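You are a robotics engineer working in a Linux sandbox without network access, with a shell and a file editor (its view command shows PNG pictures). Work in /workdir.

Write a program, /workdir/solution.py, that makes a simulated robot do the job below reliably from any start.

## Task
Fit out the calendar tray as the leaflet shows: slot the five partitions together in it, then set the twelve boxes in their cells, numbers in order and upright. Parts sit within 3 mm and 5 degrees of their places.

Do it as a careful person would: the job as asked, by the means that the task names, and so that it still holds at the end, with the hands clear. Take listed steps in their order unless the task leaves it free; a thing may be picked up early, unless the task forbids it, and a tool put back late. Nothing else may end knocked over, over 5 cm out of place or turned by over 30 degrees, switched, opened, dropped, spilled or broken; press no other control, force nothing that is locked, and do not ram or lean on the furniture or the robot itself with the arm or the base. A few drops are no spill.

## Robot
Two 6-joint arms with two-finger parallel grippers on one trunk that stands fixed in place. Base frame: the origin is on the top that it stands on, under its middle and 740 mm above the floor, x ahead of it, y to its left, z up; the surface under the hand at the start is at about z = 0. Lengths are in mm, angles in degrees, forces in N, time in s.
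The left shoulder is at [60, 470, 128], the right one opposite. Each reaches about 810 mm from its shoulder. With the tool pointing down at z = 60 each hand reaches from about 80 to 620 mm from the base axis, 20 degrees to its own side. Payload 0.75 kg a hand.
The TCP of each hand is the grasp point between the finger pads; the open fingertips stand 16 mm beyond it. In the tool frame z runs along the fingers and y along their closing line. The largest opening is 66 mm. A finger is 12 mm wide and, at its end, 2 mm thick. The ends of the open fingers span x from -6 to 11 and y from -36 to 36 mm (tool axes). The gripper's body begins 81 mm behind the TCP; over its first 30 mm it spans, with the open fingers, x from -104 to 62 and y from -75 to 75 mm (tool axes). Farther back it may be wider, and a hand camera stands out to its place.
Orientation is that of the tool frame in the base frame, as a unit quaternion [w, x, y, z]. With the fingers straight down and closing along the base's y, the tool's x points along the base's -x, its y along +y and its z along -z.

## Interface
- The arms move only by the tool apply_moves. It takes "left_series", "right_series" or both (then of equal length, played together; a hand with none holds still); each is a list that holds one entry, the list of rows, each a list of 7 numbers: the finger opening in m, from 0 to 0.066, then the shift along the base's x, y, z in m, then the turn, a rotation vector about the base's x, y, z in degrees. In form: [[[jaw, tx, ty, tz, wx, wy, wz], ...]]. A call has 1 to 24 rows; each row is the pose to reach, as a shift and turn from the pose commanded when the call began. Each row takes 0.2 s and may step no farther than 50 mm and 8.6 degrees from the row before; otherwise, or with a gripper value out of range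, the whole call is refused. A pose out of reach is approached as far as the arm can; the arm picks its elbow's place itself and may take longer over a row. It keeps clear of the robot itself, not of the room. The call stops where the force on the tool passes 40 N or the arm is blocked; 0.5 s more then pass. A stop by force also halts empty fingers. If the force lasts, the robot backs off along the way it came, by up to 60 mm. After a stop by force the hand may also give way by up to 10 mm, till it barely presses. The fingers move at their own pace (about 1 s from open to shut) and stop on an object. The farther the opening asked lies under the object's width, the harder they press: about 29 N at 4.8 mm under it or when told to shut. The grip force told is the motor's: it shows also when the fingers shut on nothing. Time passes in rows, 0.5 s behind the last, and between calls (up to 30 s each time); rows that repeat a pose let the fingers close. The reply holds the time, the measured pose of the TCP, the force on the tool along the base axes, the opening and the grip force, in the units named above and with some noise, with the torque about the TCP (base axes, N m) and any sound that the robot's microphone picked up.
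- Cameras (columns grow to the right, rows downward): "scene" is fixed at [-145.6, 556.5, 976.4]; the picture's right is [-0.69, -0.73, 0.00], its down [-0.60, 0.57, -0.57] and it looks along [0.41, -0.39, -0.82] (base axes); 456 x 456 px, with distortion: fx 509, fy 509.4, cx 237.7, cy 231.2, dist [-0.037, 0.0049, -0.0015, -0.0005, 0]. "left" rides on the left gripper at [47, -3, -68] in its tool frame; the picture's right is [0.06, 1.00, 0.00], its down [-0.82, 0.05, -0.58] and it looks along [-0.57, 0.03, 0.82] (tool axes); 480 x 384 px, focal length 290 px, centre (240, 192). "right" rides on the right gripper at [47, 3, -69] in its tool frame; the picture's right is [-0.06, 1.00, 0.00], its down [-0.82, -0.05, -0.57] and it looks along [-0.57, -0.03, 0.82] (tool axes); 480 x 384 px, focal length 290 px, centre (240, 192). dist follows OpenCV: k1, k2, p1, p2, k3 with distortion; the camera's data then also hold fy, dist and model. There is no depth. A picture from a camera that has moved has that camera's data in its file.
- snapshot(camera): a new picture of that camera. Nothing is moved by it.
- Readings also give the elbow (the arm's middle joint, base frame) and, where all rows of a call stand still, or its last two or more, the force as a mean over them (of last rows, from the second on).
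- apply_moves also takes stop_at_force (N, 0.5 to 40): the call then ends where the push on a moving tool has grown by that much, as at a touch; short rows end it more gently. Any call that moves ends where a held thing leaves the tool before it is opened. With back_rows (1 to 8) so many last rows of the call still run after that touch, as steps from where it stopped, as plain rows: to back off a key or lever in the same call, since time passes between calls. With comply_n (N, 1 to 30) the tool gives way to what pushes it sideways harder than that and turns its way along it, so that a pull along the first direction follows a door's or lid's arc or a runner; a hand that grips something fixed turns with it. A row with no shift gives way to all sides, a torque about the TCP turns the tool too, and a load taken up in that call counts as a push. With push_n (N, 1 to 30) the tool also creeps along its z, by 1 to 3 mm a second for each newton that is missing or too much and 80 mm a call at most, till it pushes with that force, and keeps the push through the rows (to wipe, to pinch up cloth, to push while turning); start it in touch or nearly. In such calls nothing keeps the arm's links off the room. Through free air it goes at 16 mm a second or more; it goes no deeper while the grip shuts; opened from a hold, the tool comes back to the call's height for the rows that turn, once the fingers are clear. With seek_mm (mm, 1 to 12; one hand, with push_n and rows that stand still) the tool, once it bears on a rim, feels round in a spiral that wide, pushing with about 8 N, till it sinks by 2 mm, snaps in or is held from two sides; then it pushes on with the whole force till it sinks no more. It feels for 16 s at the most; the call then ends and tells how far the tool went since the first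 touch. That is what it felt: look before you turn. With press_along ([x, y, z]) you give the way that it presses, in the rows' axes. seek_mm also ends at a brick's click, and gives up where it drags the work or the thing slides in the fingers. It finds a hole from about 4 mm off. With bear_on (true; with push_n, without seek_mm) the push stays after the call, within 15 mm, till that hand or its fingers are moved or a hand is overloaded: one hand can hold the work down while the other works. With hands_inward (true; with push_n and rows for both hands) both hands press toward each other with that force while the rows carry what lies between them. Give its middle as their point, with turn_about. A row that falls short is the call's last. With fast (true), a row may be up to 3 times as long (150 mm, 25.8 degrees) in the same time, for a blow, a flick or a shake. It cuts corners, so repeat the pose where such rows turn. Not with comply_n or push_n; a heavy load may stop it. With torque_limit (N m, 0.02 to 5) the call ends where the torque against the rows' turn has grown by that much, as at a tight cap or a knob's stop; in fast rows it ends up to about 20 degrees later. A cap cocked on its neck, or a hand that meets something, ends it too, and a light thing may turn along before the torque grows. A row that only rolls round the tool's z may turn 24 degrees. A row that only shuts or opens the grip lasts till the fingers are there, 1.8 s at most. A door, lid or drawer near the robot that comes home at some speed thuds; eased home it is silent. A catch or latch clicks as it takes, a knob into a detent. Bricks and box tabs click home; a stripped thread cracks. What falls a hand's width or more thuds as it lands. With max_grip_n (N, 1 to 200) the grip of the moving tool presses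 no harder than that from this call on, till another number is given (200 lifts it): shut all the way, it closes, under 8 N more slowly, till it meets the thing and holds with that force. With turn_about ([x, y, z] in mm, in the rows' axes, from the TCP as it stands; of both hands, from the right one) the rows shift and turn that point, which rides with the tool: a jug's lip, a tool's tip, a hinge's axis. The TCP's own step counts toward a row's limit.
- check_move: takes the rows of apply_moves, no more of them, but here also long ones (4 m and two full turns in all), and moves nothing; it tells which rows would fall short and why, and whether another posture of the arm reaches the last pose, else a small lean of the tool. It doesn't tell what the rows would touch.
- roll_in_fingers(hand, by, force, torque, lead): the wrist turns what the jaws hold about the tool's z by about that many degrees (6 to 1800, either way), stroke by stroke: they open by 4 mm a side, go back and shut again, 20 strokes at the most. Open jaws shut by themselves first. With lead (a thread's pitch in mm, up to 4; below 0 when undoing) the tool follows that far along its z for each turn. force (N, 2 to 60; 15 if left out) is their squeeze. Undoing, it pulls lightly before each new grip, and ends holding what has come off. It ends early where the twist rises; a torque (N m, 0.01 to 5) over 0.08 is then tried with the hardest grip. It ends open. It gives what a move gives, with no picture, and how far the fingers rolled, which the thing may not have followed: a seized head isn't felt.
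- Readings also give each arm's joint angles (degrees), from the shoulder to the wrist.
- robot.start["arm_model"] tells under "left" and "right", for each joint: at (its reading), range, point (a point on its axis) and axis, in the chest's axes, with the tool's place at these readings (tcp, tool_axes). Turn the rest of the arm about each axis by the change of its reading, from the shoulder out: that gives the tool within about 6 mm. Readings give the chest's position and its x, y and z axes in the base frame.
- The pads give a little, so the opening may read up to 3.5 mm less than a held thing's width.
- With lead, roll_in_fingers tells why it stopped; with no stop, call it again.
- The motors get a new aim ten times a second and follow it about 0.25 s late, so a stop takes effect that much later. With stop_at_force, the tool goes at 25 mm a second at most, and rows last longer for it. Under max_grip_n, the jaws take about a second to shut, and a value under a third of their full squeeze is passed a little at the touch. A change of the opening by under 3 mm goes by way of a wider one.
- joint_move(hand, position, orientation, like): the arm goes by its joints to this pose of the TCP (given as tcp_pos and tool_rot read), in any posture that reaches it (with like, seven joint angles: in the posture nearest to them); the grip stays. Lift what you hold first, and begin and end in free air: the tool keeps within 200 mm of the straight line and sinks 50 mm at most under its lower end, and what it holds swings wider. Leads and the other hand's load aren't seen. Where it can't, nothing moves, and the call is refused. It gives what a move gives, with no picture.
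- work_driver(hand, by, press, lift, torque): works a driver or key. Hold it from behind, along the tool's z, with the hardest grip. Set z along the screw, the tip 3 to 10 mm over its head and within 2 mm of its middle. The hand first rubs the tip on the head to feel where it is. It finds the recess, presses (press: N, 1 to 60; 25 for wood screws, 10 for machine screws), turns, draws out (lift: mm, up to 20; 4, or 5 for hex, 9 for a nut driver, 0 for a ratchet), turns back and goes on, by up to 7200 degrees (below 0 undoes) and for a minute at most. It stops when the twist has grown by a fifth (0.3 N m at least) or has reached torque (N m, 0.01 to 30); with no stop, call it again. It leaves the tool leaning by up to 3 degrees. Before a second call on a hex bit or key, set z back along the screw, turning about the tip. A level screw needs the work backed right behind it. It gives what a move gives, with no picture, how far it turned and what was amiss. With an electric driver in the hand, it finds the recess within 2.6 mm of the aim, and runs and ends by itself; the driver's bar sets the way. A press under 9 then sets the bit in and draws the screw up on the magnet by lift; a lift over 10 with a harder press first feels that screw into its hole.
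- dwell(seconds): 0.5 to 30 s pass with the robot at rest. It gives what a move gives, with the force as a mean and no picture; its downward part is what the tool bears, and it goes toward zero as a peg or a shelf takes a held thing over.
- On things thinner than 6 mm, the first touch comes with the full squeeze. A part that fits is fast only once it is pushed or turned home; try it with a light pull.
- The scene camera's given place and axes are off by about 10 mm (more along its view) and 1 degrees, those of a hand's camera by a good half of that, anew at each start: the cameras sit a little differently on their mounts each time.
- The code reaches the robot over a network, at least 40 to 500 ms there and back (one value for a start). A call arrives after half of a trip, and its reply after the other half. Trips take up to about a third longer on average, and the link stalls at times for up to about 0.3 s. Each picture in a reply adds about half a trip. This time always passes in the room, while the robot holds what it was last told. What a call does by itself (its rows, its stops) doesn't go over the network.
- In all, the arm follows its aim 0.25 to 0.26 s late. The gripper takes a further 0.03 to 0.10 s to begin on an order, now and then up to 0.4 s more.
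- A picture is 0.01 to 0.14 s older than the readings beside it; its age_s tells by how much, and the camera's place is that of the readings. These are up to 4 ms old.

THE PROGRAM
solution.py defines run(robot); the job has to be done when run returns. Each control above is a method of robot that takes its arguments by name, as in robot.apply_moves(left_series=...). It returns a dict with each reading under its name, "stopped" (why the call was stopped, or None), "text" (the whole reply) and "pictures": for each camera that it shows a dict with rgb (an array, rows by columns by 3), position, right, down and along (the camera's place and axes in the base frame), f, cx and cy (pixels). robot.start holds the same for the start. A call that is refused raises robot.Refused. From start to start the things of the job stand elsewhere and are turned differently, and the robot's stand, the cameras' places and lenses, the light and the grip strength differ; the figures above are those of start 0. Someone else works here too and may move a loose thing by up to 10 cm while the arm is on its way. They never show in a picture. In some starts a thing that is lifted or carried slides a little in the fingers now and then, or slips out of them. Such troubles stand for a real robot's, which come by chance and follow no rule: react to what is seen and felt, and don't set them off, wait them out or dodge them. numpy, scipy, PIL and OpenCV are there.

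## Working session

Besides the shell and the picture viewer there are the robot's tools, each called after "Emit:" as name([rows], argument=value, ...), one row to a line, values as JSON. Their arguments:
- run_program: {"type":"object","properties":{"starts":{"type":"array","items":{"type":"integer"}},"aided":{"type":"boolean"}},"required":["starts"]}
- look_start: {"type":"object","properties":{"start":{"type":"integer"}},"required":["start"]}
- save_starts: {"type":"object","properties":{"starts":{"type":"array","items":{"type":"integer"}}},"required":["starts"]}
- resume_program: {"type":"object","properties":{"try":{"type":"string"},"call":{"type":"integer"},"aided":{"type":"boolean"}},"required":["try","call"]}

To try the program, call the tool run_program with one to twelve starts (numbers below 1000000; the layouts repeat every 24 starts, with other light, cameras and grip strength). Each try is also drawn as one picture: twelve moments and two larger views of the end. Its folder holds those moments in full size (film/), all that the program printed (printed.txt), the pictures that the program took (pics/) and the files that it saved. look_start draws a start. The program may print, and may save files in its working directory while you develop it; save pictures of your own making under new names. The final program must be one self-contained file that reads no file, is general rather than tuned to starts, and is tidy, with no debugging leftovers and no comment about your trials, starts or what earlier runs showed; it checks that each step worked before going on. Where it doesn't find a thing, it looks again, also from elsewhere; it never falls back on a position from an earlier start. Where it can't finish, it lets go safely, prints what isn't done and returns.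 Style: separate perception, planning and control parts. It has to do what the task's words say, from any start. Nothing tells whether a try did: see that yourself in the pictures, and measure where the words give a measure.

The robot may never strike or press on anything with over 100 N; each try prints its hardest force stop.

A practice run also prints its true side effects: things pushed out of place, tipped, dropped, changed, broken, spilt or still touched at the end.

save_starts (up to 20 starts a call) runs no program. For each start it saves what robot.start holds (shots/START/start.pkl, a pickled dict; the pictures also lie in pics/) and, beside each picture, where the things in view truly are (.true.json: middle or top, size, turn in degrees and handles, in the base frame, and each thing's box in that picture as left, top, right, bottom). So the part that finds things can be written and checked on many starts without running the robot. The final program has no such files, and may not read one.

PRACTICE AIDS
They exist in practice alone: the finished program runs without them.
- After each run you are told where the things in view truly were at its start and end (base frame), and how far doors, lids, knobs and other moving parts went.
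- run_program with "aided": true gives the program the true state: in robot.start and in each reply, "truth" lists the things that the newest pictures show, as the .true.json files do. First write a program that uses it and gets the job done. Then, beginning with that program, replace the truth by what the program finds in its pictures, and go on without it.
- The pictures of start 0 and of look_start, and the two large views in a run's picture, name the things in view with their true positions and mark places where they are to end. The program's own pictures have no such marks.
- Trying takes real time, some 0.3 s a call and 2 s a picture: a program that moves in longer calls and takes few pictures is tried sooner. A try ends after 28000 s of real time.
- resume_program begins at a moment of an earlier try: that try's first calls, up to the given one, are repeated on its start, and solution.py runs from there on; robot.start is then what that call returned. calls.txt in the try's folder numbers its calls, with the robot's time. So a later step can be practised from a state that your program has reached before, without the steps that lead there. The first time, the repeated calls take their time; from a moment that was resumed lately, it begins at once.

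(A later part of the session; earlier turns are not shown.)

```bash
cd /workdir; cat src/c_fit.py
```

```text
# =====================================================================================
# Perception: fitting solid models to the edges in pictures
# =====================================================================================

def colour_features(rgb):
    """Log brightness, red against blue, and green against both: differences ignore the light."""
    r, g, b = np.moveaxis(np.log(np.asarray(rgb, np.float32) + 12), -1, 0)
    return np.stack([(r + g + b) / 3, r - b, g - (r + b) / 2], axis=-1)


class Frame:
    """A pose that a fit may adjust; with a shape, a body that shows in pictures."""

    def __init__(self, placed, shape=None):
        self.pose = placed
        self.shape = shape


class View:
    """A picture, the frame that carries its camera, and the pixels that the robot covers."""

    def __init__(self, picture, carrier, mount, tint=0):
        self.picture, self.carrier, self.mount, self.tint = picture, carrier, mount, tint
        self.rgb = np.ascontiguousarray(picture["rgb"])
        self.focal, self.centre = picture["f"], np.array([picture["cx"], picture["cy"]]) - 0.5
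        self.smooth = cv2.GaussianBlur(self.rgb.astype(np.float32), (0, 0), 0.6)
        self.covered = np.zeros(self.rgb.shape[:2], np.uint8)

    @property
    def camera(self):
        return self.carrier.pose @ self.mount

    @cached_property
    def materials(self):
        """The likeliest material at each pixel."""
        features, misfits = colour_features(self.smooth) - self.tint, []
        for material in MATERIALS[:UNKNOWN]:
            vividness = np.abs(material - MATERIALS[GREY])[1:].max()
            tolerance = np.float32([0.35, 0.07 + 0.22 * vividness, 0.025 + 0.13 * vividness])
            misfits.append(np.square(features - material) @ tolerance ** -2 + 2 * np.log(tolerance).sum())
        return np.argmin(misfits, axis=0)

    def project(self, points):
        """Pixels and depths of points of the base frame."""
        local = apply(inverse(self.camera), points)
        depth = local[..., 2]
        return self.centre + self.focal * local[..., :2] / np.maximum(depth, 1)[..., None], depth

    def rays(self, pixels):
        """Directions through pixels, scaled to unit depth."""
        flat = (np.asarray(pixels, float) - self.centre) / self.focal
        return np.concatenate([flat, np.ones_like(flat[..., :1])], -1) @ self.camera[:3, :3].T

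    def at_height(self, pixels, height):
        origin, rays = self.camera[:3, 3], self.rays(pixels)
        return origin + rays * ((height - origin[2]) / np.minimum(rays[..., 2:], -1e-3))

    def shows(self, pixels, border=2):
        height, width = self.covered.shape
        u, v = np.moveaxis(np.rint(np.clip(pixels, -1, 9999)).astype(int), -1, 0)
        inside = (u >= border) & (u < width - border) & (v >= border) & (v < height - border)
        return inside & (self.covered[v.clip(0, height - 1), u.clip(0, width - 1)] == 0)

    def cover(self, placed, shape, margin):
        """Leaves out the pixels of these solids, and `margin` more around them."""
        for solid in shape:
            pixels, depth = self.project(apply(placed, solid.corners))
            if depth.max() > 1:
                hull = cv2.convexHull(np.rint(pixels.clip(-2e4, 2e4)).astype(np.int32))
                cv2.fillConvexPoly(self.covered, hull, 1)
                cv2.polylines(self.covered, [hull], True, 1, 2 * margin)

    def cover_fingers(self, opening):
        self.covered[:] = 0
        self.cover(self.carrier.pose, finger_shape(opening) + finger_mounts(opening), 4)

    def colours(self, pixels):
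        """Interpolated colours at an array (rows, columns, 2) of pixels."""
        return cv2.remap(self.smooth, np.asarray(pixels, np.float32), None, cv2.INTER_LINEAR,
                         borderMode=cv2.BORDER_REPLICATE)


Hits = namedtuple("Hits", "depth material normal body")


def cast_rays(view, pixels, bodies):
    """What the model holds at each pixel; the table where no body is."""
    origin, rays = view.camera[:3, 3], view.rays(pixels)
    hits = Hits(np.full(len(rays), 1e6), np.full(len(rays), WOOD),
                np.tile([0.0, 0.0, 1.0], (len(rays), 1)), np.full(len(rays), -1))
    for index, body in enumerate(bodies):
        start, turn = apply(inverse(body.pose), origin), body.pose[:3, :3]
        local = rays @ turn
        for solid in body.shape:
            corners, depth = view.project(apply(body.pose, solid.corners))
            if depth.max() < 1:
                continue
            near = np.arange(len(rays))
            if depth.min() > 1:
                (left, top), (right, bottom) = corners.min(0), corners.max(0)
                near = np.flatnonzero((pixels[:, 0] >= left) & (pixels[:, 0] <= right)
                                      & (pixels[:, 1] >= top) & (pixels[:, 1] <= bottom))
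            if not len(near):
                continue
            slope = local[near] @ solid.normals.T
            slope[np.abs(slope) < 1e-9] = 1e-9
            crossing = (solid.offsets - solid.normals @ start) / slope
            entries = np.where(slope < 0, crossing, -np.inf)
            entry, leave = entries.max(1), np.where(slope > 0, crossing, np.inf).min(1)
            struck = (entry > 0) & (entry < leave) & (entry < hits.depth[near])
            near = near[struck]
            hits.depth[near], hits.material[near], hits.body[near] = entry[struck], solid.material, index
            hits.normal[near] = solid.normals[entries[struck].argmax(1)] @ turn.T
    return hits


class EdgeSamples:
    """Points on the visible edges of a body in one view, with the picture's edges near each."""

    CANDIDATES = 4

    def __init__(self, view, body, scene, reach, spacing):
        self.view, self.body = view, body
        self._place_points(spacing)
        self._keep_visible(scene)
        self.found = np.zeros((len(self.points), self.CANDIDATES))
        self.quality = np.zeros_like(self.found)
        if len(self.points):
            self._search(reach)

    def _place_points(self, spacing):
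        edges = np.concatenate([solid.edges for solid in self.body.shape])
        depth = self.view.project(apply(self.body.pose, edges))[1]
        lengths = np.linalg.norm(edges[:, 1] - edges[:, 0], axis=1)
        counts = (lengths * self.view.focal / np.maximum(depth.mean(1), 60) / spacing).astype(int)
        self.edge = np.repeat(np.arange(len(edges)), counts)
        self.along = np.concatenate([(np.arange(count) + 0.5) / max(count, 1) for count in counts])
        direction = edges[self.edge, 1] - edges[self.edge, 0]
        self.points = edges[self.edge, 0] + direction * self.along[:, None]
        self.pixels, self.depth = self.view.project(apply(self.body.pose, self.points))
        tangent = self.view.project(apply(self.body.pose, self.points + unit(direction)))[0] - self.pixels
        self.normal = unit(tangent)[:, ::-1] * (1, -1)
        stretch = np.linalg.norm(tangent, axis=1)
        self.weight = np.minimum(1, stretch * self.depth / self.view.focal)
        from_end = np.minimum(self.along, 1 - self.along) * lengths[self.edge] * stretch
        self._keep((self.depth > 20) & (from_end > 1.5) & self.view.shows(self.pixels, 4))

    def _keep(self, chosen):
        for name in ("edge", "along", "points", "pixels", "depth", "normal", "weight"):
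            setattr(self, name, getattr(self, name)[chosen])

    def _keep_visible(self, scene):
        count, offsets = len(self.points), np.array([-0.05, 0.05, -2.0, 2.0])
        probes = self.pixels + offsets[:, None, None] * self.normal
        hits = cast_rays(self.view, probes.reshape(-1, 2), scene)
        depth, material, owner = (a.reshape(4, count) for a in (hits.depth, hits.material, hits.body))
        normal = hits.normal.reshape(4, count, 3)
        own = (owner[:2] == scene.index(self.body)) & (np.abs(depth[:2] - self.depth) < 1.0)
        visible = own.any(0) & (depth[:2].min(0) > self.depth - 1.0)
        crease = material[0] == material[1]
        folded = np.sum(normal[0] * normal[1], -1) < 0.8
        clean = (material[0] == material[2]) & (material[1] == material[3])
        clean &= ~crease | (np.sum(normal[:2] * normal[2:], -1).min(0) > 0.8)
        useful = ~crease | (folded & (material[0] != BLACK) & (material[0] != WOOD))
        chosen = visible & clean & useful & (material[:2] != UNKNOWN).all(0)
        self._keep(chosen)
        self.sides = material[:2, chosen].T
        self.crease = crease[chosen]
        self.weight = self.weight * np.where(self.crease, 0.5, 1.0)

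    def _search(self, reach):
        """Finds the colour steps across each edge and rates them by the materials expected."""
        offsets = np.arange(-reach - 2, reach + 3.0)
        line = self.pixels[:, None] + offsets[None, :, None] * self.normal[:, None]
        aside = self.normal[:, None, ::-1] * (1, -1)
        profile = sum(self.view.colours(line + k * aside) for k in (-1, 0, 1)) / 3
        features = colour_features(profile)
        step = features[:, 4:] - features[:, :-4]
        slope = np.linalg.norm(profile[:, 2:] - profile[:, :-2], axis=2)
        before, peak, after = slope[:, :-2], slope[:, 1:-1], slope[:, 2:]
        expected = (MATERIALS[self.sides[:, 1]] - MATERIALS[self.sides[:, 0]])[:, None]
        tolerance = np.array([0.4, 0.13, 0.08]) + np.array([0.15, 0.3, 0.3]) * np.abs(expected)
        misfit = ((step - expected) / tolerance) ** 2
        shaded = ((self.sides == WOOD) @ (1, -1))[:, None] * (step - expected)[..., 0] > 0
        fitting = np.where(shaded, np.minimum(misfit[..., 0], 5), misfit[..., 0]) + misfit[..., 1:].sum(-1)
        shadow = np.sum((step / np.array([0.6, 0.13, 0.08])) ** 2, -1)
        odds = np.clip(np.minimum(shadow, 9) - fitting + 1, -30, 30) / 2
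        contrast = peak / (profile[:, 2:-2].mean(2) + 25)
        quality = np.clip((contrast - 0.03) / 0.12, 0, 1) / (1 + np.exp(-odds))
        quality *= (peak >= before) & (peak > after) & self.view.shows(line[:, 2:-2])
        place = offsets[2:-2] + 0.5 * (before - after) / np.minimum(before - 2 * peak + after, -1e-6)
        best = np.argsort(-quality, axis=1)[:, :self.CANDIDATES]
        self.quality = np.take_along_axis(quality, best, 1)
        self.found = np.where(self.quality > 0, np.take_along_axis(place, best, 1), 0)

    def gradients(self):
        """How far each point moves across its edge, in pixels per mm of the base frame."""
        view = self.view
        inward = -np.sum(self.normal * (self.pixels - view.centre), 1) / view.focal
        return np.c_[self.normal, inward] * (view.focal / self.depth)[:, None] @ view.camera[:3, :3].T

    def jacobian(self, frame):
        gradient = self.gradients() @ frame.pose[:3, :3]
        local = apply(inverse(frame.pose) @ self.body.pose, self.points)
        return np.c_[gradient, np.cross(local, gradient) * RAD]

    def matched(self, within=1.0):
        """For each point, whether a fitting edge lies where the model has it."""
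        return np.any((np.abs(self.found) < within) & (self.quality > 0.2), axis=1)


Prior = namedtuple("Prior", "frame expected covariance parent", defaults=[None])


class Fit:
    """Adjusts the frames that have priors till the chosen bodies' edges lie on the pictures'.

    `sights` lists (view, body, scene): the scene holds all bodies that may hide or back an edge.
    """

    PIXEL_NOISE = 0.9
    CLUTTER = 0.12

    def __init__(self, sights, priors):
        self.sights, self.priors = sights, priors
        self.frames = list(dict.fromkeys(prior.frame for prior in priors))
        self.samples, self.covariance = [], None

    def _slot(self, frame):
        start = 6 * self.frames.index(frame)
        return slice(start, start + 6)

    def _prior_system(self):
        size = 6 * len(self.frames)
        stiffness, pull = np.zeros((size, size)), np.zeros(size)
        for frame, expected, covariance, parent in self.priors:
            relative = frame.pose if parent is None else inverse(parent.pose) @ frame.pose
            jacobian = np.zeros((6, size))
            jacobian[:, self._slot(frame)] = np.eye(6)
            if parent in self.frames:
                jacobian[:, self._slot(parent)] = -step_transfer(relative)
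            weighted = jacobian.T @ np.linalg.inv(covariance)
            stiffness += weighted @ jacobian
            pull -= weighted @ step_between(expected, relative)
        return stiffness, pull

    def _measure(self, reach, spacing):
        self.samples = [EdgeSamples(*sight, reach, spacing) for sight in self.sights]
        blocks = []
        for samples in self.samples:
            block = np.zeros((len(samples.points), 6 * len(self.frames)))
            for frame, sign in ((samples.body, 1), (samples.view.carrier, -1)):
                if frame in self.frames:
                    block[:, self._slot(frame)] += sign * samples.jacobian(frame)
            blocks.append(block)
        self._jacobian = np.concatenate(blocks)
        self._found, self._quality, self._weight = (
            np.concatenate([getattr(samples, name) for samples in self.samples])
            for name in ("found", "quality", "weight"))
        self._stiffness, self._pull = self._prior_system()

    def _support(self, step, blur):
        misses = self._found - (self._jacobian @ step)[:, None]
        return self._quality * np.exp(-0.5 * (misses / blur) ** 2)

    def _descend(self, step, blurs):
        for blur in blurs:
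            support = self._support(step, blur)
            share = support / (support.sum(1, keepdims=True) + self.CLUTTER)
            share *= self._weight[:, None] / max(blur, self.PIXEL_NOISE) ** 2
            system = self._stiffness + self._jacobian.T @ (self._jacobian * share.sum(1)[:, None])
            step = np.linalg.solve(system, self._pull + self._jacobian.T @ (share * self._found).sum(1))
        self.covariance = np.linalg.inv(system)
        return step

    def _merit(self, step):
        evidence = self._weight @ np.log1p(self._support(step, 1.0).max(1) / self.CLUTTER)
        return 0.5 * evidence - 0.5 * step @ self._stiffness @ step + self._pull @ step

    def _best_guesses(self, reach, blur, count=2500, kept=10):
        """The steps drawn from the priors under which most edges find a partner."""
        covariance = np.linalg.inv(self._stiffness)
        draws = np.random.default_rng(0).standard_normal((count, len(covariance)))
        draws[0] = 0
        steps = covariance @ self._pull + draws @ np.linalg.cholesky(covariance).T
        rows = np.arange(len(self._found))[::max(1, len(self._found) // 400)]
        grid = np.arange(-reach - 8, reach + 9.0)
        table = (self._quality[rows, :, None]
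                 * np.exp(-0.5 * ((self._found[rows, :, None] - grid) / blur) ** 2)).max(1)
        moved = np.rint(steps @ self._jacobian[rows].T - grid[0]).astype(int).clip(0, len(grid) - 1)
        scores = table[np.arange(len(rows)), moved] @ self._weight[rows]
        return steps[np.argsort(-scores)[:kept]]

    def _move(self, step):
        for frame in self.frames:
            frame.pose = nudged(frame.pose, step[self._slot(frame)])

    def run(self, reach):
        """`reach`: how many pixels the model may be off at the start."""
        rest = np.zeros(6 * len(self.frames))
        while reach > 4:
            self._measure(int(reach), 7)
            blur = max(1.5, reach / 8)
            blurs = np.geomspace(blur, 1, 7)
            guesses = [rest, *self._best_guesses(int(reach), blur)]
            self._move(max((self._descend(guess, blurs) for guess in guesses), key=self._merit))
            reach /= 3.5
        for blurs in ((1.5, 1.2, 1, 0.8, 0.8), (0.8, 0.6, 0.6, 0.6)):
            self._measure(4, 4)
            step = self._descend(rest, blurs)
            self._move(step)
        first = 0
        for samples in self.samples:
            last = first + len(samples.points)
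            samples.found = samples.found - (self._jacobian[first:last] @ step)[:, None]
            first = last
        return self

    def agreement(self, body, view=None):
        """The share of a body's outline that the pictures confirm, and that outline's size."""
        chosen = [s for s in self.samples if s.body is body and view in (None, s.view)]
        total = sum(s.weight @ ~s.crease for s in chosen)
        return sum(s.weight @ (s.matched() & ~s.crease) for s in chosen) / max(total, 1), total

    def confirms(self, body, view, share):
        """Whether the view bears out this share of the body's outline, as far as it shows any."""
        agreement, outline = self.agreement(body, view)
        return agreement > share or outline < 15

    def spread_of(self, frame, parent=None):
        """The covariance of a frame's pose, relative to another one if that is given."""
        jacobian = np.zeros((6, len(self.covariance)))
        jacobian[:, self._slot(frame)] = np.eye(6)
        if parent in self.frames:
            jacobian[:, self._slot(parent)] = -step_transfer(inverse(parent.pose) @ frame.pose)
        return jacobian @ self.covariance @ jacobian.T
```

```bash
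cd /workdir; cat src/d_find.py src/e_calibration.py
```

```text
# =====================================================================================
# Perception: finding the fingers, the tray and the parts
# =====================================================================================

MAP_CORNER, MAP_STEP, MAP_SIZE = np.array([-40.0, -720.0]), 2.0, (380, 720)
LOOKS_LIKE = {GREY: (GREY, WHITE), WHITE: (GREY, WHITE), RED: (RED,), GREEN: (GREEN,), BLUE: (BLUE,)}


class Part(Frame):
    """A partition or a box."""

    def __init__(self, kind, placed):
        super().__init__(placed, kind.shape)
        self.kind, self.seat = kind, None
        self.merit = self.agreement = 0.0

    @property
    def is_box(self):
        return self.kind.colour != GREY

    @property
    def middle(self):
        return apply(self.pose, (0, 0, self.kind.size[2] / 2))


def locate_camera(views, nominal):
    """Where a camera sits in the tool's frame, from the open fingers' outline in its views."""
    blend = dict(views[0].picture, rgb=np.mean([view.rgb for view in views], 0).astype(np.uint8))
    fingers, results = Frame(np.eye(4), finger_shape(WIDEST)), []
    for ahead in range(-18, 19, 6):
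        camera = Frame(nudged(nominal, (0, 0, ahead, 0, 0, 0)))
        sights = [(View(blend, camera, np.eye(4)), fingers, [fingers])]
        Fit(sights, [Prior(camera, camera.pose, spread(3.5, 3.5, 3, 0.3, 0.3, 0.3))]).run(45)
        fit = Fit(sights, [Prior(camera, nominal, spread(3.5, 3.5, 7, 0.3, 0.3, 0.3))]).run(4)
        results.append((fit.agreement(fingers)[0], camera.pose))
    return max(results, key=lambda result: result[0])[1]


def table_tint(views):
    """A camera's brightness and colour cast, from the wood in the part of its pictures under it."""
    features = np.concatenate([colour_features(cv2.blur(view.rgb, (3, 3))[:160:4, ::4]).reshape(-1, 3)
                               for view in views])
    woody = np.abs(features[:, 1] - np.percentile(features[:, 1], 65)) < 0.1
    return np.median(features[woody], axis=0) - MATERIALS[WOOD]


def from_above(view, values, height):
    """A picture's values laid out on the map of the table at a height; zero where it doesn't show."""
    lens = np.array([[view.focal, 0, view.centre[0]], [0, view.focal, view.centre[1]], [0, 0, 1]])
    plane = np.array([[MAP_STEP, 0, MAP_CORNER[0]], [0, MAP_STEP, MAP_CORNER[1]], [0, 0, height], [0, 0, 1]])
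    laid = cv2.warpPerspective(np.float32(values * (view.covered == 0)), lens @ inverse(view.camera)[:3] @ plane,
                               MAP_SIZE, flags=cv2.INTER_LINEAR | cv2.WARP_INVERSE_MAP)
    near = np.zeros_like(laid)
    under = np.rint((view.camera[:2, 3] - MAP_CORNER) / MAP_STEP).astype(int)
    cv2.circle(near, under.tolist(), int(1.5 * view.camera[2, 3] / MAP_STEP), 1, -1)
    return laid * near


def footprints(view, colour, heights, closing=1):
    """The map's places over which a colour shows at all these heights."""
    shown = np.isin(view.materials, LOOKS_LIKE[colour])
    disc = cv2.getStructuringElement(cv2.MORPH_ELLIPSE, (closing, closing))
    layers = [cv2.morphologyEx(from_above(view, shown, height), cv2.MORPH_CLOSE, disc) for height in heights]
    return np.uint8(np.min(layers, axis=0) > (0.3 if colour == GREY else 0.7))


def spot_tray(view):
    """The dark rectangle in a view that is most like the tray: its rating and pose."""
    evidence = np.select([view.materials == BLACK, view.materials == WOOD, view.materials == CREAM], [1, -1, 0], 0.2)
    laid = cv2.resize(from_above(view, evidence, RIM), None, fx=0.5, fy=0.5, interpolation=cv2.INTER_AREA)
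    cells = np.moveaxis(np.mgrid[-44:45, -44:45][::-1], 0, -1) * 2 * MAP_STEP
    results = []
    for yaw in range(-180, 0, 6):
        beyond = np.max(np.abs(cells @ rotation((0, 0, yaw))[:2, :2]) - INSIDE / 2 - CARD, axis=-1)
        inside, around = beyond < 0, (beyond > 10) & (beyond < 35)
        pattern = np.float32(inside / inside.sum() - around / around.sum())
        _, rating, _, place = cv2.minMaxLoc(cv2.filter2D(laid, -1, pattern, borderType=cv2.BORDER_CONSTANT))
        results.append((rating, flat_pose(*(MAP_CORNER + (2 * np.array(place) + 0.5) * MAP_STEP), 0, yaw)))
    return max(results, key=lambda result: result[0])


def spot_boxes(view):
    """For each patch of a box's colour and size, the parts that it may be."""
    for colour, closing in itertools.product((RED, GREEN, BLUE, WHITE), (9, 3)):
        patches = footprints(view, colour, (BOX_HEIGHT - 1, BOX_HEIGHT / 2), closing)
        patches = cv2.morphologyEx(patches, cv2.MORPH_OPEN, np.ones((3, 3)))
        for outline in cv2.findContours(patches, cv2.RETR_EXTERNAL, cv2.CHAIN_APPROX_SIMPLE)[0]:
            centre, sides, yaw = cv2.minAreaRect(outline)
            if 26 < MAP_STEP * min(sides) and MAP_STEP * max(sides) < 72:
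                x, y = MAP_CORNER + MAP_STEP * np.array(centre)
                yield [Part(kind, flat_pose(x, y, 0, yaw + turn))
                       for kind in BOXES if kind.colour == colour for turn in (0, 90)]


def spot_partitions(view):
    """For each thin grey line, the partitions that it may be: either kind, from either end."""
    lines = footprints(view, GREY, RACK_FLOOR + np.array([14, 22, 30]))
    lines *= 1 - cv2.dilate(cv2.morphologyEx(lines, cv2.MORPH_OPEN, np.ones((9, 9))), np.ones((5, 5)))
    found = cv2.HoughLinesP(lines, 1, RAD, 40, minLineLength=100 / MAP_STEP, maxLineGap=14 / MAP_STEP)
    points = MAP_CORNER + MAP_STEP * np.argwhere(lines)[:, ::-1]
    ends = MAP_CORNER + MAP_STEP * np.reshape([] if found is None else found, (-1, 2, 2))
    for a, b in sorted(ends, key=lambda pair: -np.linalg.norm(pair[1] - pair[0])):
        direction = unit(b - a)
        along, across = ((points - (a + b) / 2) @ np.c_[direction, direction[::-1] * (1, -1)]).T
        on_line = (np.abs(across) < 7) & (np.abs(along) < 170)
        if on_line.sum() > 40:
            own, points = points[on_line], points[~on_line]
            centre, direction = own.mean(0), np.linalg.eigh(np.cov(own.T))[1][:, 1]
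            first, last = np.percentile((own - centre) @ direction, (0.5, 99.5))
            yaw = math.degrees(math.atan2(direction[1], direction[0]))
            yield [Part(kind, flat_pose(*(centre + direction * middle), RACK_FLOOR, yaw)) for kind in (LONG, SHORT)
                   for middle in (first + kind.size[0] / 2, last - kind.size[0] / 2)]


def seen_materials(view, part, scene):
    """The picture's materials where the model shows the part's body, and its knob; and mm^2 a sample."""
    corners, depth = view.project(apply(part.pose, np.concatenate([solid.corners for solid in part.shape])))
    low, high = corners.min(0).clip(0, 1000).astype(int), corners.max(0).clip(0, 1000).astype(int)
    step = max(1, round(math.sqrt(np.prod(high - low) / 4000)))
    pixels = np.mgrid[low[0]:high[0] + 1:step, low[1]:high[1] + 1:step].reshape(2, -1).T
    pixels = pixels[view.shows(pixels)]
    hits, seen = cast_rays(view, pixels, scene), view.materials[pixels[:, 1], pixels[:, 0]]
    own = hits.body == scene.index(part)
    return (seen[own & (hits.material != WOOD)], seen[own & (hits.material == WOOD)],
            (step * depth.mean() / view.focal) ** 2)


def rate_part(view, part, scene, fit):
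    """The merit is the area that the part explains, as far as its outline and its knob are confirmed."""
    body, knob, sample = seen_materials(view, part, scene)
    part.agreement, outline = fit.agreement(part, view)
    area = sample * (np.isin(body, LOOKS_LIKE[part.kind.colour]).sum() - np.sum(body == WOOD))
    knobbed = np.isin(knob, (WOOD, CREAM)).sum() / max(len(knob), 1) if part.is_box else 1
    part.merit = area * part.agreement ** 2 * min(1, knobbed / 0.9) ** 2 if outline > 15 else 0


def fit_part(view, part, others, leeway):
    """Fits a standing part that may be `leeway` mm off, and rates the result."""
    scene = [part, *others]
    along, yaw = (leeway, leeway) if part.is_box else (1.5 * leeway, leeway / 3)
    reach = 2.5 * leeway * view.focal / max(view.project(part.middle)[1], 60)
    fit = Fit([(view, part, scene)], [Prior(part, part.pose, spread(along, leeway, 2, 0.5, 0.5, yaw))])
    rate_part(view, part, scene, fit.run(min(max(reach, 4), 40)))
    return part


def identify(view, options, others):
    """The option that explains the picture best; a box is also tried with its knob on the other side."""
    rated = [fit_part(view, part, others, leeway=4) for part in options]
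    for part in [part for part in rated if part.is_box and part.agreement > 0.4]:
        rated.append(fit_part(view, Part(part.kind, part.pose @ flat_pose(0, 0, 0, 180)), others, leeway=0.5))
    return max(rated, key=lambda part: part.merit)


def shown_share(view, part):
    """The share of a part's extent that lies in the picture and beside the fingers."""
    grid = np.mgrid[-0.5:0.5:5j, -0.5:0.5:3j, 0:1:2j].reshape(3, -1).T * part.kind.size
    pixels, depth = view.project(apply(part.pose, grid))
    return np.mean(view.shows(pixels) & (depth > 20))


def overlap(a, b):
    """Whether two standing parts would be in each other's place."""
    outlines = [(part.pose[:2, 3].tolist(), (part.kind.size[:2] + (-8, -8 if part.is_box else 8)).tolist(),
                 yaw_of(part.pose)) for part in (a, b)]
    return cv2.rotatedRectangleIntersection(*outlines)[0] != cv2.INTERSECT_NONE


def sits_at(placed, target):
    miss = step_between(target, placed)
    return np.linalg.norm(miss[:3]) < 2.5 and np.linalg.norm(miss[3:]) < 3


def credible(part):
    return part.agreement > 0.55 and part.merit > (600 if part.is_box else 200)


def clearness(view, options):
    """Rates how wholly and from how near a view shows what may be any of these parts."""
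    distance = np.linalg.norm(options[0].middle - view.camera[:3, 3])
    return min(shown_share(view, part) for part in options) - distance / 1500


def over_tray(point, tray):
    return np.all(np.abs(apply(inverse(tray.pose), point)[:2]) < INSIDE / 2 + 6 * CARD)


def find_parts(views, known, tray):
    """The parts that the views show standing on the table besides the known ones, each from its best view."""
    sightings = [(view, options) for view in views for options in (*spot_boxes(view), *spot_partitions(view))]
    found = []
    for view, options in sorted(sightings, key=lambda sighting: -clearness(*sighting)):
        if not over_tray(options[-1].middle, tray) and not any(overlap(options[-1], other) for other in known + found):
            part = identify(view, options, [tray, *known, *found])
            if credible(part) and not any(overlap(part, other) for other in known + found):
                found.append(part)
    return found


# =====================================================================================
# Perception: where the hands truly are
# =====================================================================================

class Calibration:
    """A Kalman filter over each arm's errors and the tray's pose, fed by pictures of the tray.

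    An arm's errors: its base's pose, its joints' offsets, the sag of shoulder and elbow,
    the tool's pose on the wrist, and what is left at the posture of its latest picture.
    """

    ARM_SPREAD = np.array([2, 2, 2, 0.3, 0.3, 0.3, 1.3, 1.3, 1.6, 2.6, 1.6, 2.6, 1, 0.3,
                           0.7, 0.7, 0.7, 0.3, 0.3, 0.3, 0.5, 0.5, 0.5, 0.2, 0.2, 0.1])
    TRAY_SPREAD = np.array([15, 15, 0.3, 0.05, 0.05, 4])

    def __init__(self, kinematics):
        self.kinematics, count = kinematics, len(self.ARM_SPREAD)
        self.slots = {side: np.arange(count) + i * count for i, side in enumerate(kinematics)}
        self.covariance = spread(*self.ARM_SPREAD, *self.ARM_SPREAD, *self.TRAY_SPREAD)
        self.errors = np.zeros(2 * count)
        self.tray = Frame(pose((0, 0, -100)), TRAY)
        for side in kinematics:
            position = self._jacobian(side, np.array([45, 10, 80, 0, 90, 45.0]), relative=False)[:3]
            gain = self.covariance @ position.T
            self.covariance -= gain @ np.linalg.solve(position @ gain + spread(4, 4, 4), gain.T)

    def _joint_errors(self, side, joints, errors):
        upper = np.sin(RAD * (joints[..., 1:2] + self.kinematics[side].crank))
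        fore = np.sin(RAD * (joints[..., 1:2] + joints[..., 2:3]))
        return errors[6:12] + errors[12] * 0.75 * (upper + fore) * np.eye(6)[1] + errors[13] * fore * np.eye(6)[2]

    def _mountings(self, side, errors):
        shoulder = pose(self.kinematics[side].shoulder)
        return nudged(shoulder, errors[:6]) @ inverse(shoulder), nudged(np.eye(4), errors[14:20] + errors[20:])

    def hand(self, side, joints, errors=None):
        """The tool's true pose at these readings of the joints."""
        errors = self.errors[self.slots[side]] if errors is None else errors
        base, tool = self._mountings(side, errors)
        return base @ self.kinematics[side].forward(joints + self._joint_errors(side, joints, errors)) @ tool

    def joints(self, side, hands):
        """The readings at which the tool truly has this pose, or these poses."""
        errors = self.errors[self.slots[side]]
        base, tool = self._mountings(side, errors)
        true = self.kinematics[side].solve(inverse(base) @ hands @ inverse(tool))
        return true - self._joint_errors(side, true - errors[6:12], errors)

    def _jacobian(self, side, joints, relative=True):
        """How the errors move the hand, or move it against the tray."""
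        errors, here = self.errors[self.slots[side]], self.hand(side, joints)
        jacobian = np.zeros((6, len(self.covariance)))
        for slot, change in zip(self.slots[side], 0.01 * np.eye(len(errors))):
            jacobian[:, slot] = step_between(here, self.hand(side, joints, errors + change)) / 0.01
        if relative:
            jacobian[:, -6:] = -step_transfer(inverse(self.tray.pose) @ here)
        return jacobian

    def expect(self, view):
        """Puts a view where the filter has it and gives the prior for fitting it to the tray."""
        local = self.slots[view.side][20:]
        self.errors[local] = self.covariance[local] = self.covariance[:, local] = 0
        self.covariance[local, local] = self.ARM_SPREAD[20:] ** 2
        view.carrier.pose = self.hand(view.side, view.joints)
        jacobian = self._jacobian(view.side, view.joints)
        return Prior(view.carrier, view.carrier.pose, jacobian @ self.covariance @ jacobian.T)

    def learn(self, view, fit):
        """Takes up what a fit has found about the hand's pose against the tray."""
        before, seen = self.covariance, inverse(self.tray.pose) @ view.carrier.pose
        jacobian = self._jacobian(view.side, view.joints)
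        expected = jacobian @ before @ jacobian.T
        gain = before @ jacobian.T @ np.linalg.inv(expected)
        for _ in range(3):
            step = gain @ step_between(self.hand(view.side, view.joints), self.tray.pose @ seen)
            self.errors += step[:-6]
            self.tray.pose = nudged(self.tray.pose, step[-6:])
        self.covariance = before - gain @ (expected - fit.spread_of(view.carrier)) @ gain.T

    def anchor(self):
        """Takes the tray's pose as exact from now on, so that all else is known against it."""
        shared = self.covariance[:, -6:]
        self.covariance = self.covariance - shared @ np.linalg.solve(shared[-6:], shared.T)
```

```bash
cd /workdir; cat src/e_world.py src/f_kinematics.py
```

```text
# =====================================================================================
# Perception: what is known of the table
# =====================================================================================

class World:
    """The tray, the leaflet, the parts and the hands, as the pictures so far have shown them."""

    def __init__(self, arms):
        self.arms = arms
        self.calibration = Calibration({arm.side: arm.kinematics for arm in arms})
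        self.tray, self.leaflet, self.parts = self.calibration.tray, None, []

    def hand(self, arm):
        return self.calibration.hand(arm.side, arm.joints)

    def place_of(self, seat):
        return self.tray.pose @ seat.pose

    def free_seats(self):
        return [seat for seat in SEATS if all(part.seat is not seat for part in self.parts)]

    def loose(self, kind):
        return [part for part in self.parts if part.kind is kind and not part.seat]

    def bodies(self):
        return [self.tray, *self.parts]

    def surroundings(self):
        """The leaflet, the wall behind it, the robot's mast and the arms' bases."""
        posts = [((0, 0), 24, 900), ((0, 0), 42, 100), *((arm.kinematics.shoulder, 60, 160) for arm in self.arms)]
        fixed = [Frame(np.eye(4), [block((at[0] - half, at[0] + half), (at[1] - half, at[1] + half), (0, top), BLACK)
                                   for at, half, top in posts])]
        if self.leaflet:
            foot = flat_pose(*self.leaflet.pose[:2, 3], 0, yaw_of(self.leaflet.pose))
            fixed += [Frame(self.leaflet.pose, [block((-210, 210), (0, 150), (0, 297), WHITE)]),
                      Frame(foot, [block((-900, 900), (205, 500), (0, 900), GREY)])]
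        return fixed

    def bare_spots(self, part):
        """Places before and behind the tray with room for a box."""
        obstacles = Obstacles(self.others(part) + self.surroundings())
        spots = apply(self.tray.pose, [(x, y, 10) for x in range(-200, 201, 25) for y in (-190, -165, -140, 140, 160)])
        return [spot[:2] for spot in spots if obstacles.distance(spot[None]) > 44]

    def view(self, arm, picture):
        """A hand's picture, without what the hands hide."""
        view = View(picture, Frame(self.hand(arm)), arm.mount, arm.tint)
        view.side, view.joints = arm.side, arm.joints
        view.cover_fingers(arm.opening)
        for other in self.arms:
            if other is not arm and view.project(self.hand(other)[:3, 3])[1] > 150:
                view.cover(self.hand(other), finger_shape(other.opening), 4)
        return view

    def refresh(self, views):
        for view in views:
            view.carrier.pose = self.calibration.hand(view.side, view.joints)

    def fittings(self):
        """The tray and the partitions in it: what the hands are measured against."""
        return [self.tray, *(part for part in self.parts if part.seat and not part.is_box)]

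    def calibrate(self, view):
        """Learns from a view of the tray where the hand is; tells whether the view confirmed the tray."""
        fit = Fit([(view, body, self.bodies()) for body in self.fittings()], [self.calibration.expect(view)]).run(45)
        agreement, outline = fit.agreement(self.tray)
        if agreement > 0.7 and outline > 60:
            self.calibration.learn(view, fit)
        self.refresh([view])
        return agreement > 0.7 and outline > 60

    def find_tray(self, views):
        spotted = sorted(((*spot_tray(view), view) for view in views), key=lambda spot: -spot[0])
        for index, (_, self.tray.pose, view) in enumerate(spotted[:6]):
            if self.calibrate(view):
                for rating, _, other in spotted[index + 1:]:
                    if rating > 0.8:
                        self.calibrate(other)
                return True
        return False

    def find_leaflet(self, views):
        leaflet = Frame(self.tray.pose @ pose((0, 205, 4), rotation((-30, 0, 0))), LEAFLET)
        prior = Prior(leaflet, leaflet.pose, spread(15, 15, 1, 2, 0.2, 3))
        Fit([(view, leaflet, [leaflet, *self.bodies()]) for view in views], [prior]).run(40)
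        self.leaflet = leaflet

    def others(self, part):
        return [body for body in self.bodies() if body is not part]

    def refine(self, view, part):
        """Fits a standing part where it is believed to be; tells whether it is there."""
        for leeway in (3, 7):
            trial = fit_part(view, Part(part.kind, part.pose), self.others(part), leeway)
            if trial.agreement > (0.7 if part.is_box else 0.6):
                part.pose = trial.pose
                return True
        return False

    def recognise(self, view, part):
        """Finds out anew what a loose part is and how it stands; if it is gone, what else the view shows."""
        if part.is_box:
            options = [Part(kind, part.pose @ flat_pose(0, 0, 0, turn))
                       for kind in BOXES if kind.colour == part.kind.colour for turn in (0, 90)]
        else:
            options = [Part(kind, part.pose @ pose((along, 0, 0)))
                       for kind in (LONG, SHORT) for along in (0, -15, 15, -30, 30)]
        best = fit_part(view, identify(view, options, self.others(part)), self.others(part), leeway=2)
        if best.agreement < 0.7 or not credible(best):
            self.update([view], doubted=part)
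            return False
        part.kind, part.shape, part.pose = best.kind, best.shape, best.pose
        return True

    def update(self, views, doubted=None):
        """Forgets the loose parts that aren't where the views should show them, and finds those not known."""
        for part in [part for part in self.parts if not part.seat]:
            clear = [view for view in views if clearness(view, [part]) > 0.7]
            if part is doubted or clear and not any(self.refine(view, part) for view in clear):
                self.parts.remove(part)
        self.parts += find_parts(views, self.parts, self.tray)

    def _fit_load(self, arm, views, leeway):
        """Fits the hands to the tray and the load to its hand, in which it may have slid by `leeway` mm."""
        part, scene = arm.load, self.bodies()
        priors = [self.calibration.expect(view) for view in views]
        part.pose = views[0].carrier.pose @ inverse(arm.grip)
        sliding = (spread(leeway, 0.4, leeway, 0.5 * leeway, 2 * leeway, 2 * leeway) if part.is_box
                   else spread(leeway, 0.3, leeway, 0.5, leeway, 0.3))
        transfer = step_transfer(inverse(arm.grip @ pose(PINCH)))
        priors.append(Prior(part, inverse(arm.grip), transfer @ sliding @ transfer.T, views[0].carrier))
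        fit = Fit([(view, body, scene) for view in views for body in (part, *self.fittings())], priors)
        return fit.run(min(8 * leeway, 45))

    def track(self, arm, views, leeway):
        """Measures the hands and the load, the holding hand's view first; tells whether the views agreed."""
        for allowed in (leeway, 2.5 * leeway):
            fit = self._fit_load(arm, views, allowed)
            if all(fit.confirms(arm.load, view, 0.55) and fit.confirms(self.tray, view, 0.4) for view in views):
                for view in views:
                    self.calibration.learn(view, fit)
                arm.grip = inverse(arm.load.pose) @ self.hand(arm)
                return True
        return False


# =====================================================================================
# Planning: the arms' kinematics
# =====================================================================================

DOWN = np.diag([-1.0, 1.0, -1.0])
MOVING_JOINTS = [0, 1, 3, 4, 5, 6]


def hand_pose(x, y, z, yaw, lean=0.0):
    """The fingers point down, or by `lean` toward where the camera looks; it looks toward `yaw`."""
    return pose((x, y, z), rotation((0, 0, yaw)) @ rotation((0, -lean, 0)) @ DOWN)


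class Kinematics:
    """Closed forms for one arm, with the elbow up. The left arm mirrors the right one."""

    def __init__(self, model, chest):
        points, tcp = np.array(model["point"]), np.array(model["tcp"])
        upper = points[3] - points[1]
        self.shoulder = points[1] + np.round(chest)
        self.lengths = [np.linalg.norm(v) for v in (upper, points[5] - points[3], tcp - points[5])]
        self.crank = math.degrees(math.atan2(math.hypot(*upper[:2]), upper[2])) - model["at"][1]
        self.mirror = np.diag([1.0, round(model["axis"][0][2]), 1.0])
        self.limits = np.array(model["range"], float)[MOVING_JOINTS]
        self.limits[2, 0] = 20

    def joint_places(self, joints):
        """Shoulder, elbow and wrist."""
        swing, upper, fore = RAD * np.array([joints[0], joints[1] + self.crank, joints[1] + joints[2]])
        radial = self.mirror @ (math.cos(swing), math.sin(swing), 0)
        links = [length * (radial * math.sin(angle) + (0, 0, math.cos(angle)))
                 for length, angle in zip(self.lengths, (upper, fore))]
        return np.cumsum([self.shoulder, *links], axis=0)

    def forward(self, joints):
        turn = rotation((0, 0, joints[0])) @ rotation((0, joints[1] + joints[2], 0)) @ rotation((0, 0, joints[3]))
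        turn = self.mirror @ turn @ rotation((0, joints[4], 0)) @ rotation((0, 0, joints[5])) @ self.mirror
        return pose(self.joint_places(joints)[2] + self.lengths[2] * turn[:, 2], turn)

    def solve(self, hands):
        """The joint angles for one pose of the tool or for many; NaN where it is too far."""
        upper, fore, tool = self.lengths
        wrist = (hands[..., :3, 3] - tool * hands[..., :3, 2] - self.shoulder) @ self.mirror
        turn = self.mirror @ hands[..., :3, :3] @ self.mirror
        x, y, z = np.moveaxis(wrist, -1, 0)
        span, swing, slope = np.linalg.norm(wrist, axis=-1), np.arctan2(y, x), np.arctan2(np.hypot(x, y), z)
        with np.errstate(invalid="ignore"):
            raised = slope - np.arccos((upper ** 2 + span ** 2 - fore ** 2) / (2 * upper * span))
            pitch = slope + np.arccos((fore ** 2 + span ** 2 - upper ** 2) / (2 * fore * span))
        c, s, cp, sp = np.cos(swing), np.sin(swing), np.cos(pitch), np.sin(pitch)
        forearm = np.stack([c * cp, s * cp, -sp, -s, c, 0 * c, c * sp, s * sp, cp], -1)
        rest = forearm.reshape(turn.shape) @ turn
        shoulder = raised - self.crank * RAD
        return np.stack([swing, shoulder, pitch - shoulder, np.arctan2(rest[..., 1, 2], rest[..., 0, 2]),
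                         np.arccos(rest[..., 2, 2].clip(-1, 1)),
                         np.arctan2(rest[..., 2, 1], -rest[..., 2, 0])], -1) / RAD

    def slack(self, joints):
        """How many degrees the joints stay within their ranges; negative where a pose is out of reach."""
        room = np.minimum(joints - self.limits[:, 0], self.limits[:, 1] - joints)
        room[..., 4] = np.minimum(room[..., 4], joints[..., 4] - 10)
        return np.nan_to_num(room.min(-1), nan=-99)

    def sweep(self, start, goal, shares):
        """Poses on the way between two: the tool swings round the shoulder and turns as the joints would."""
        ends = np.array([start, goal])
        joints = self.solve(ends)
        x, y, z = (ends[:, :3, 3] - self.shoulder).T
        states = np.c_[np.hypot(x, y), np.arctan2(y, x), z, joints]
        return [pose(self.shoulder + (radius * math.cos(angle), radius * math.sin(angle), height),
                     self.forward(between)[:3, :3])
                for radius, angle, height, *between in states[0] + np.outer(shares, states[1] - states[0])]
```

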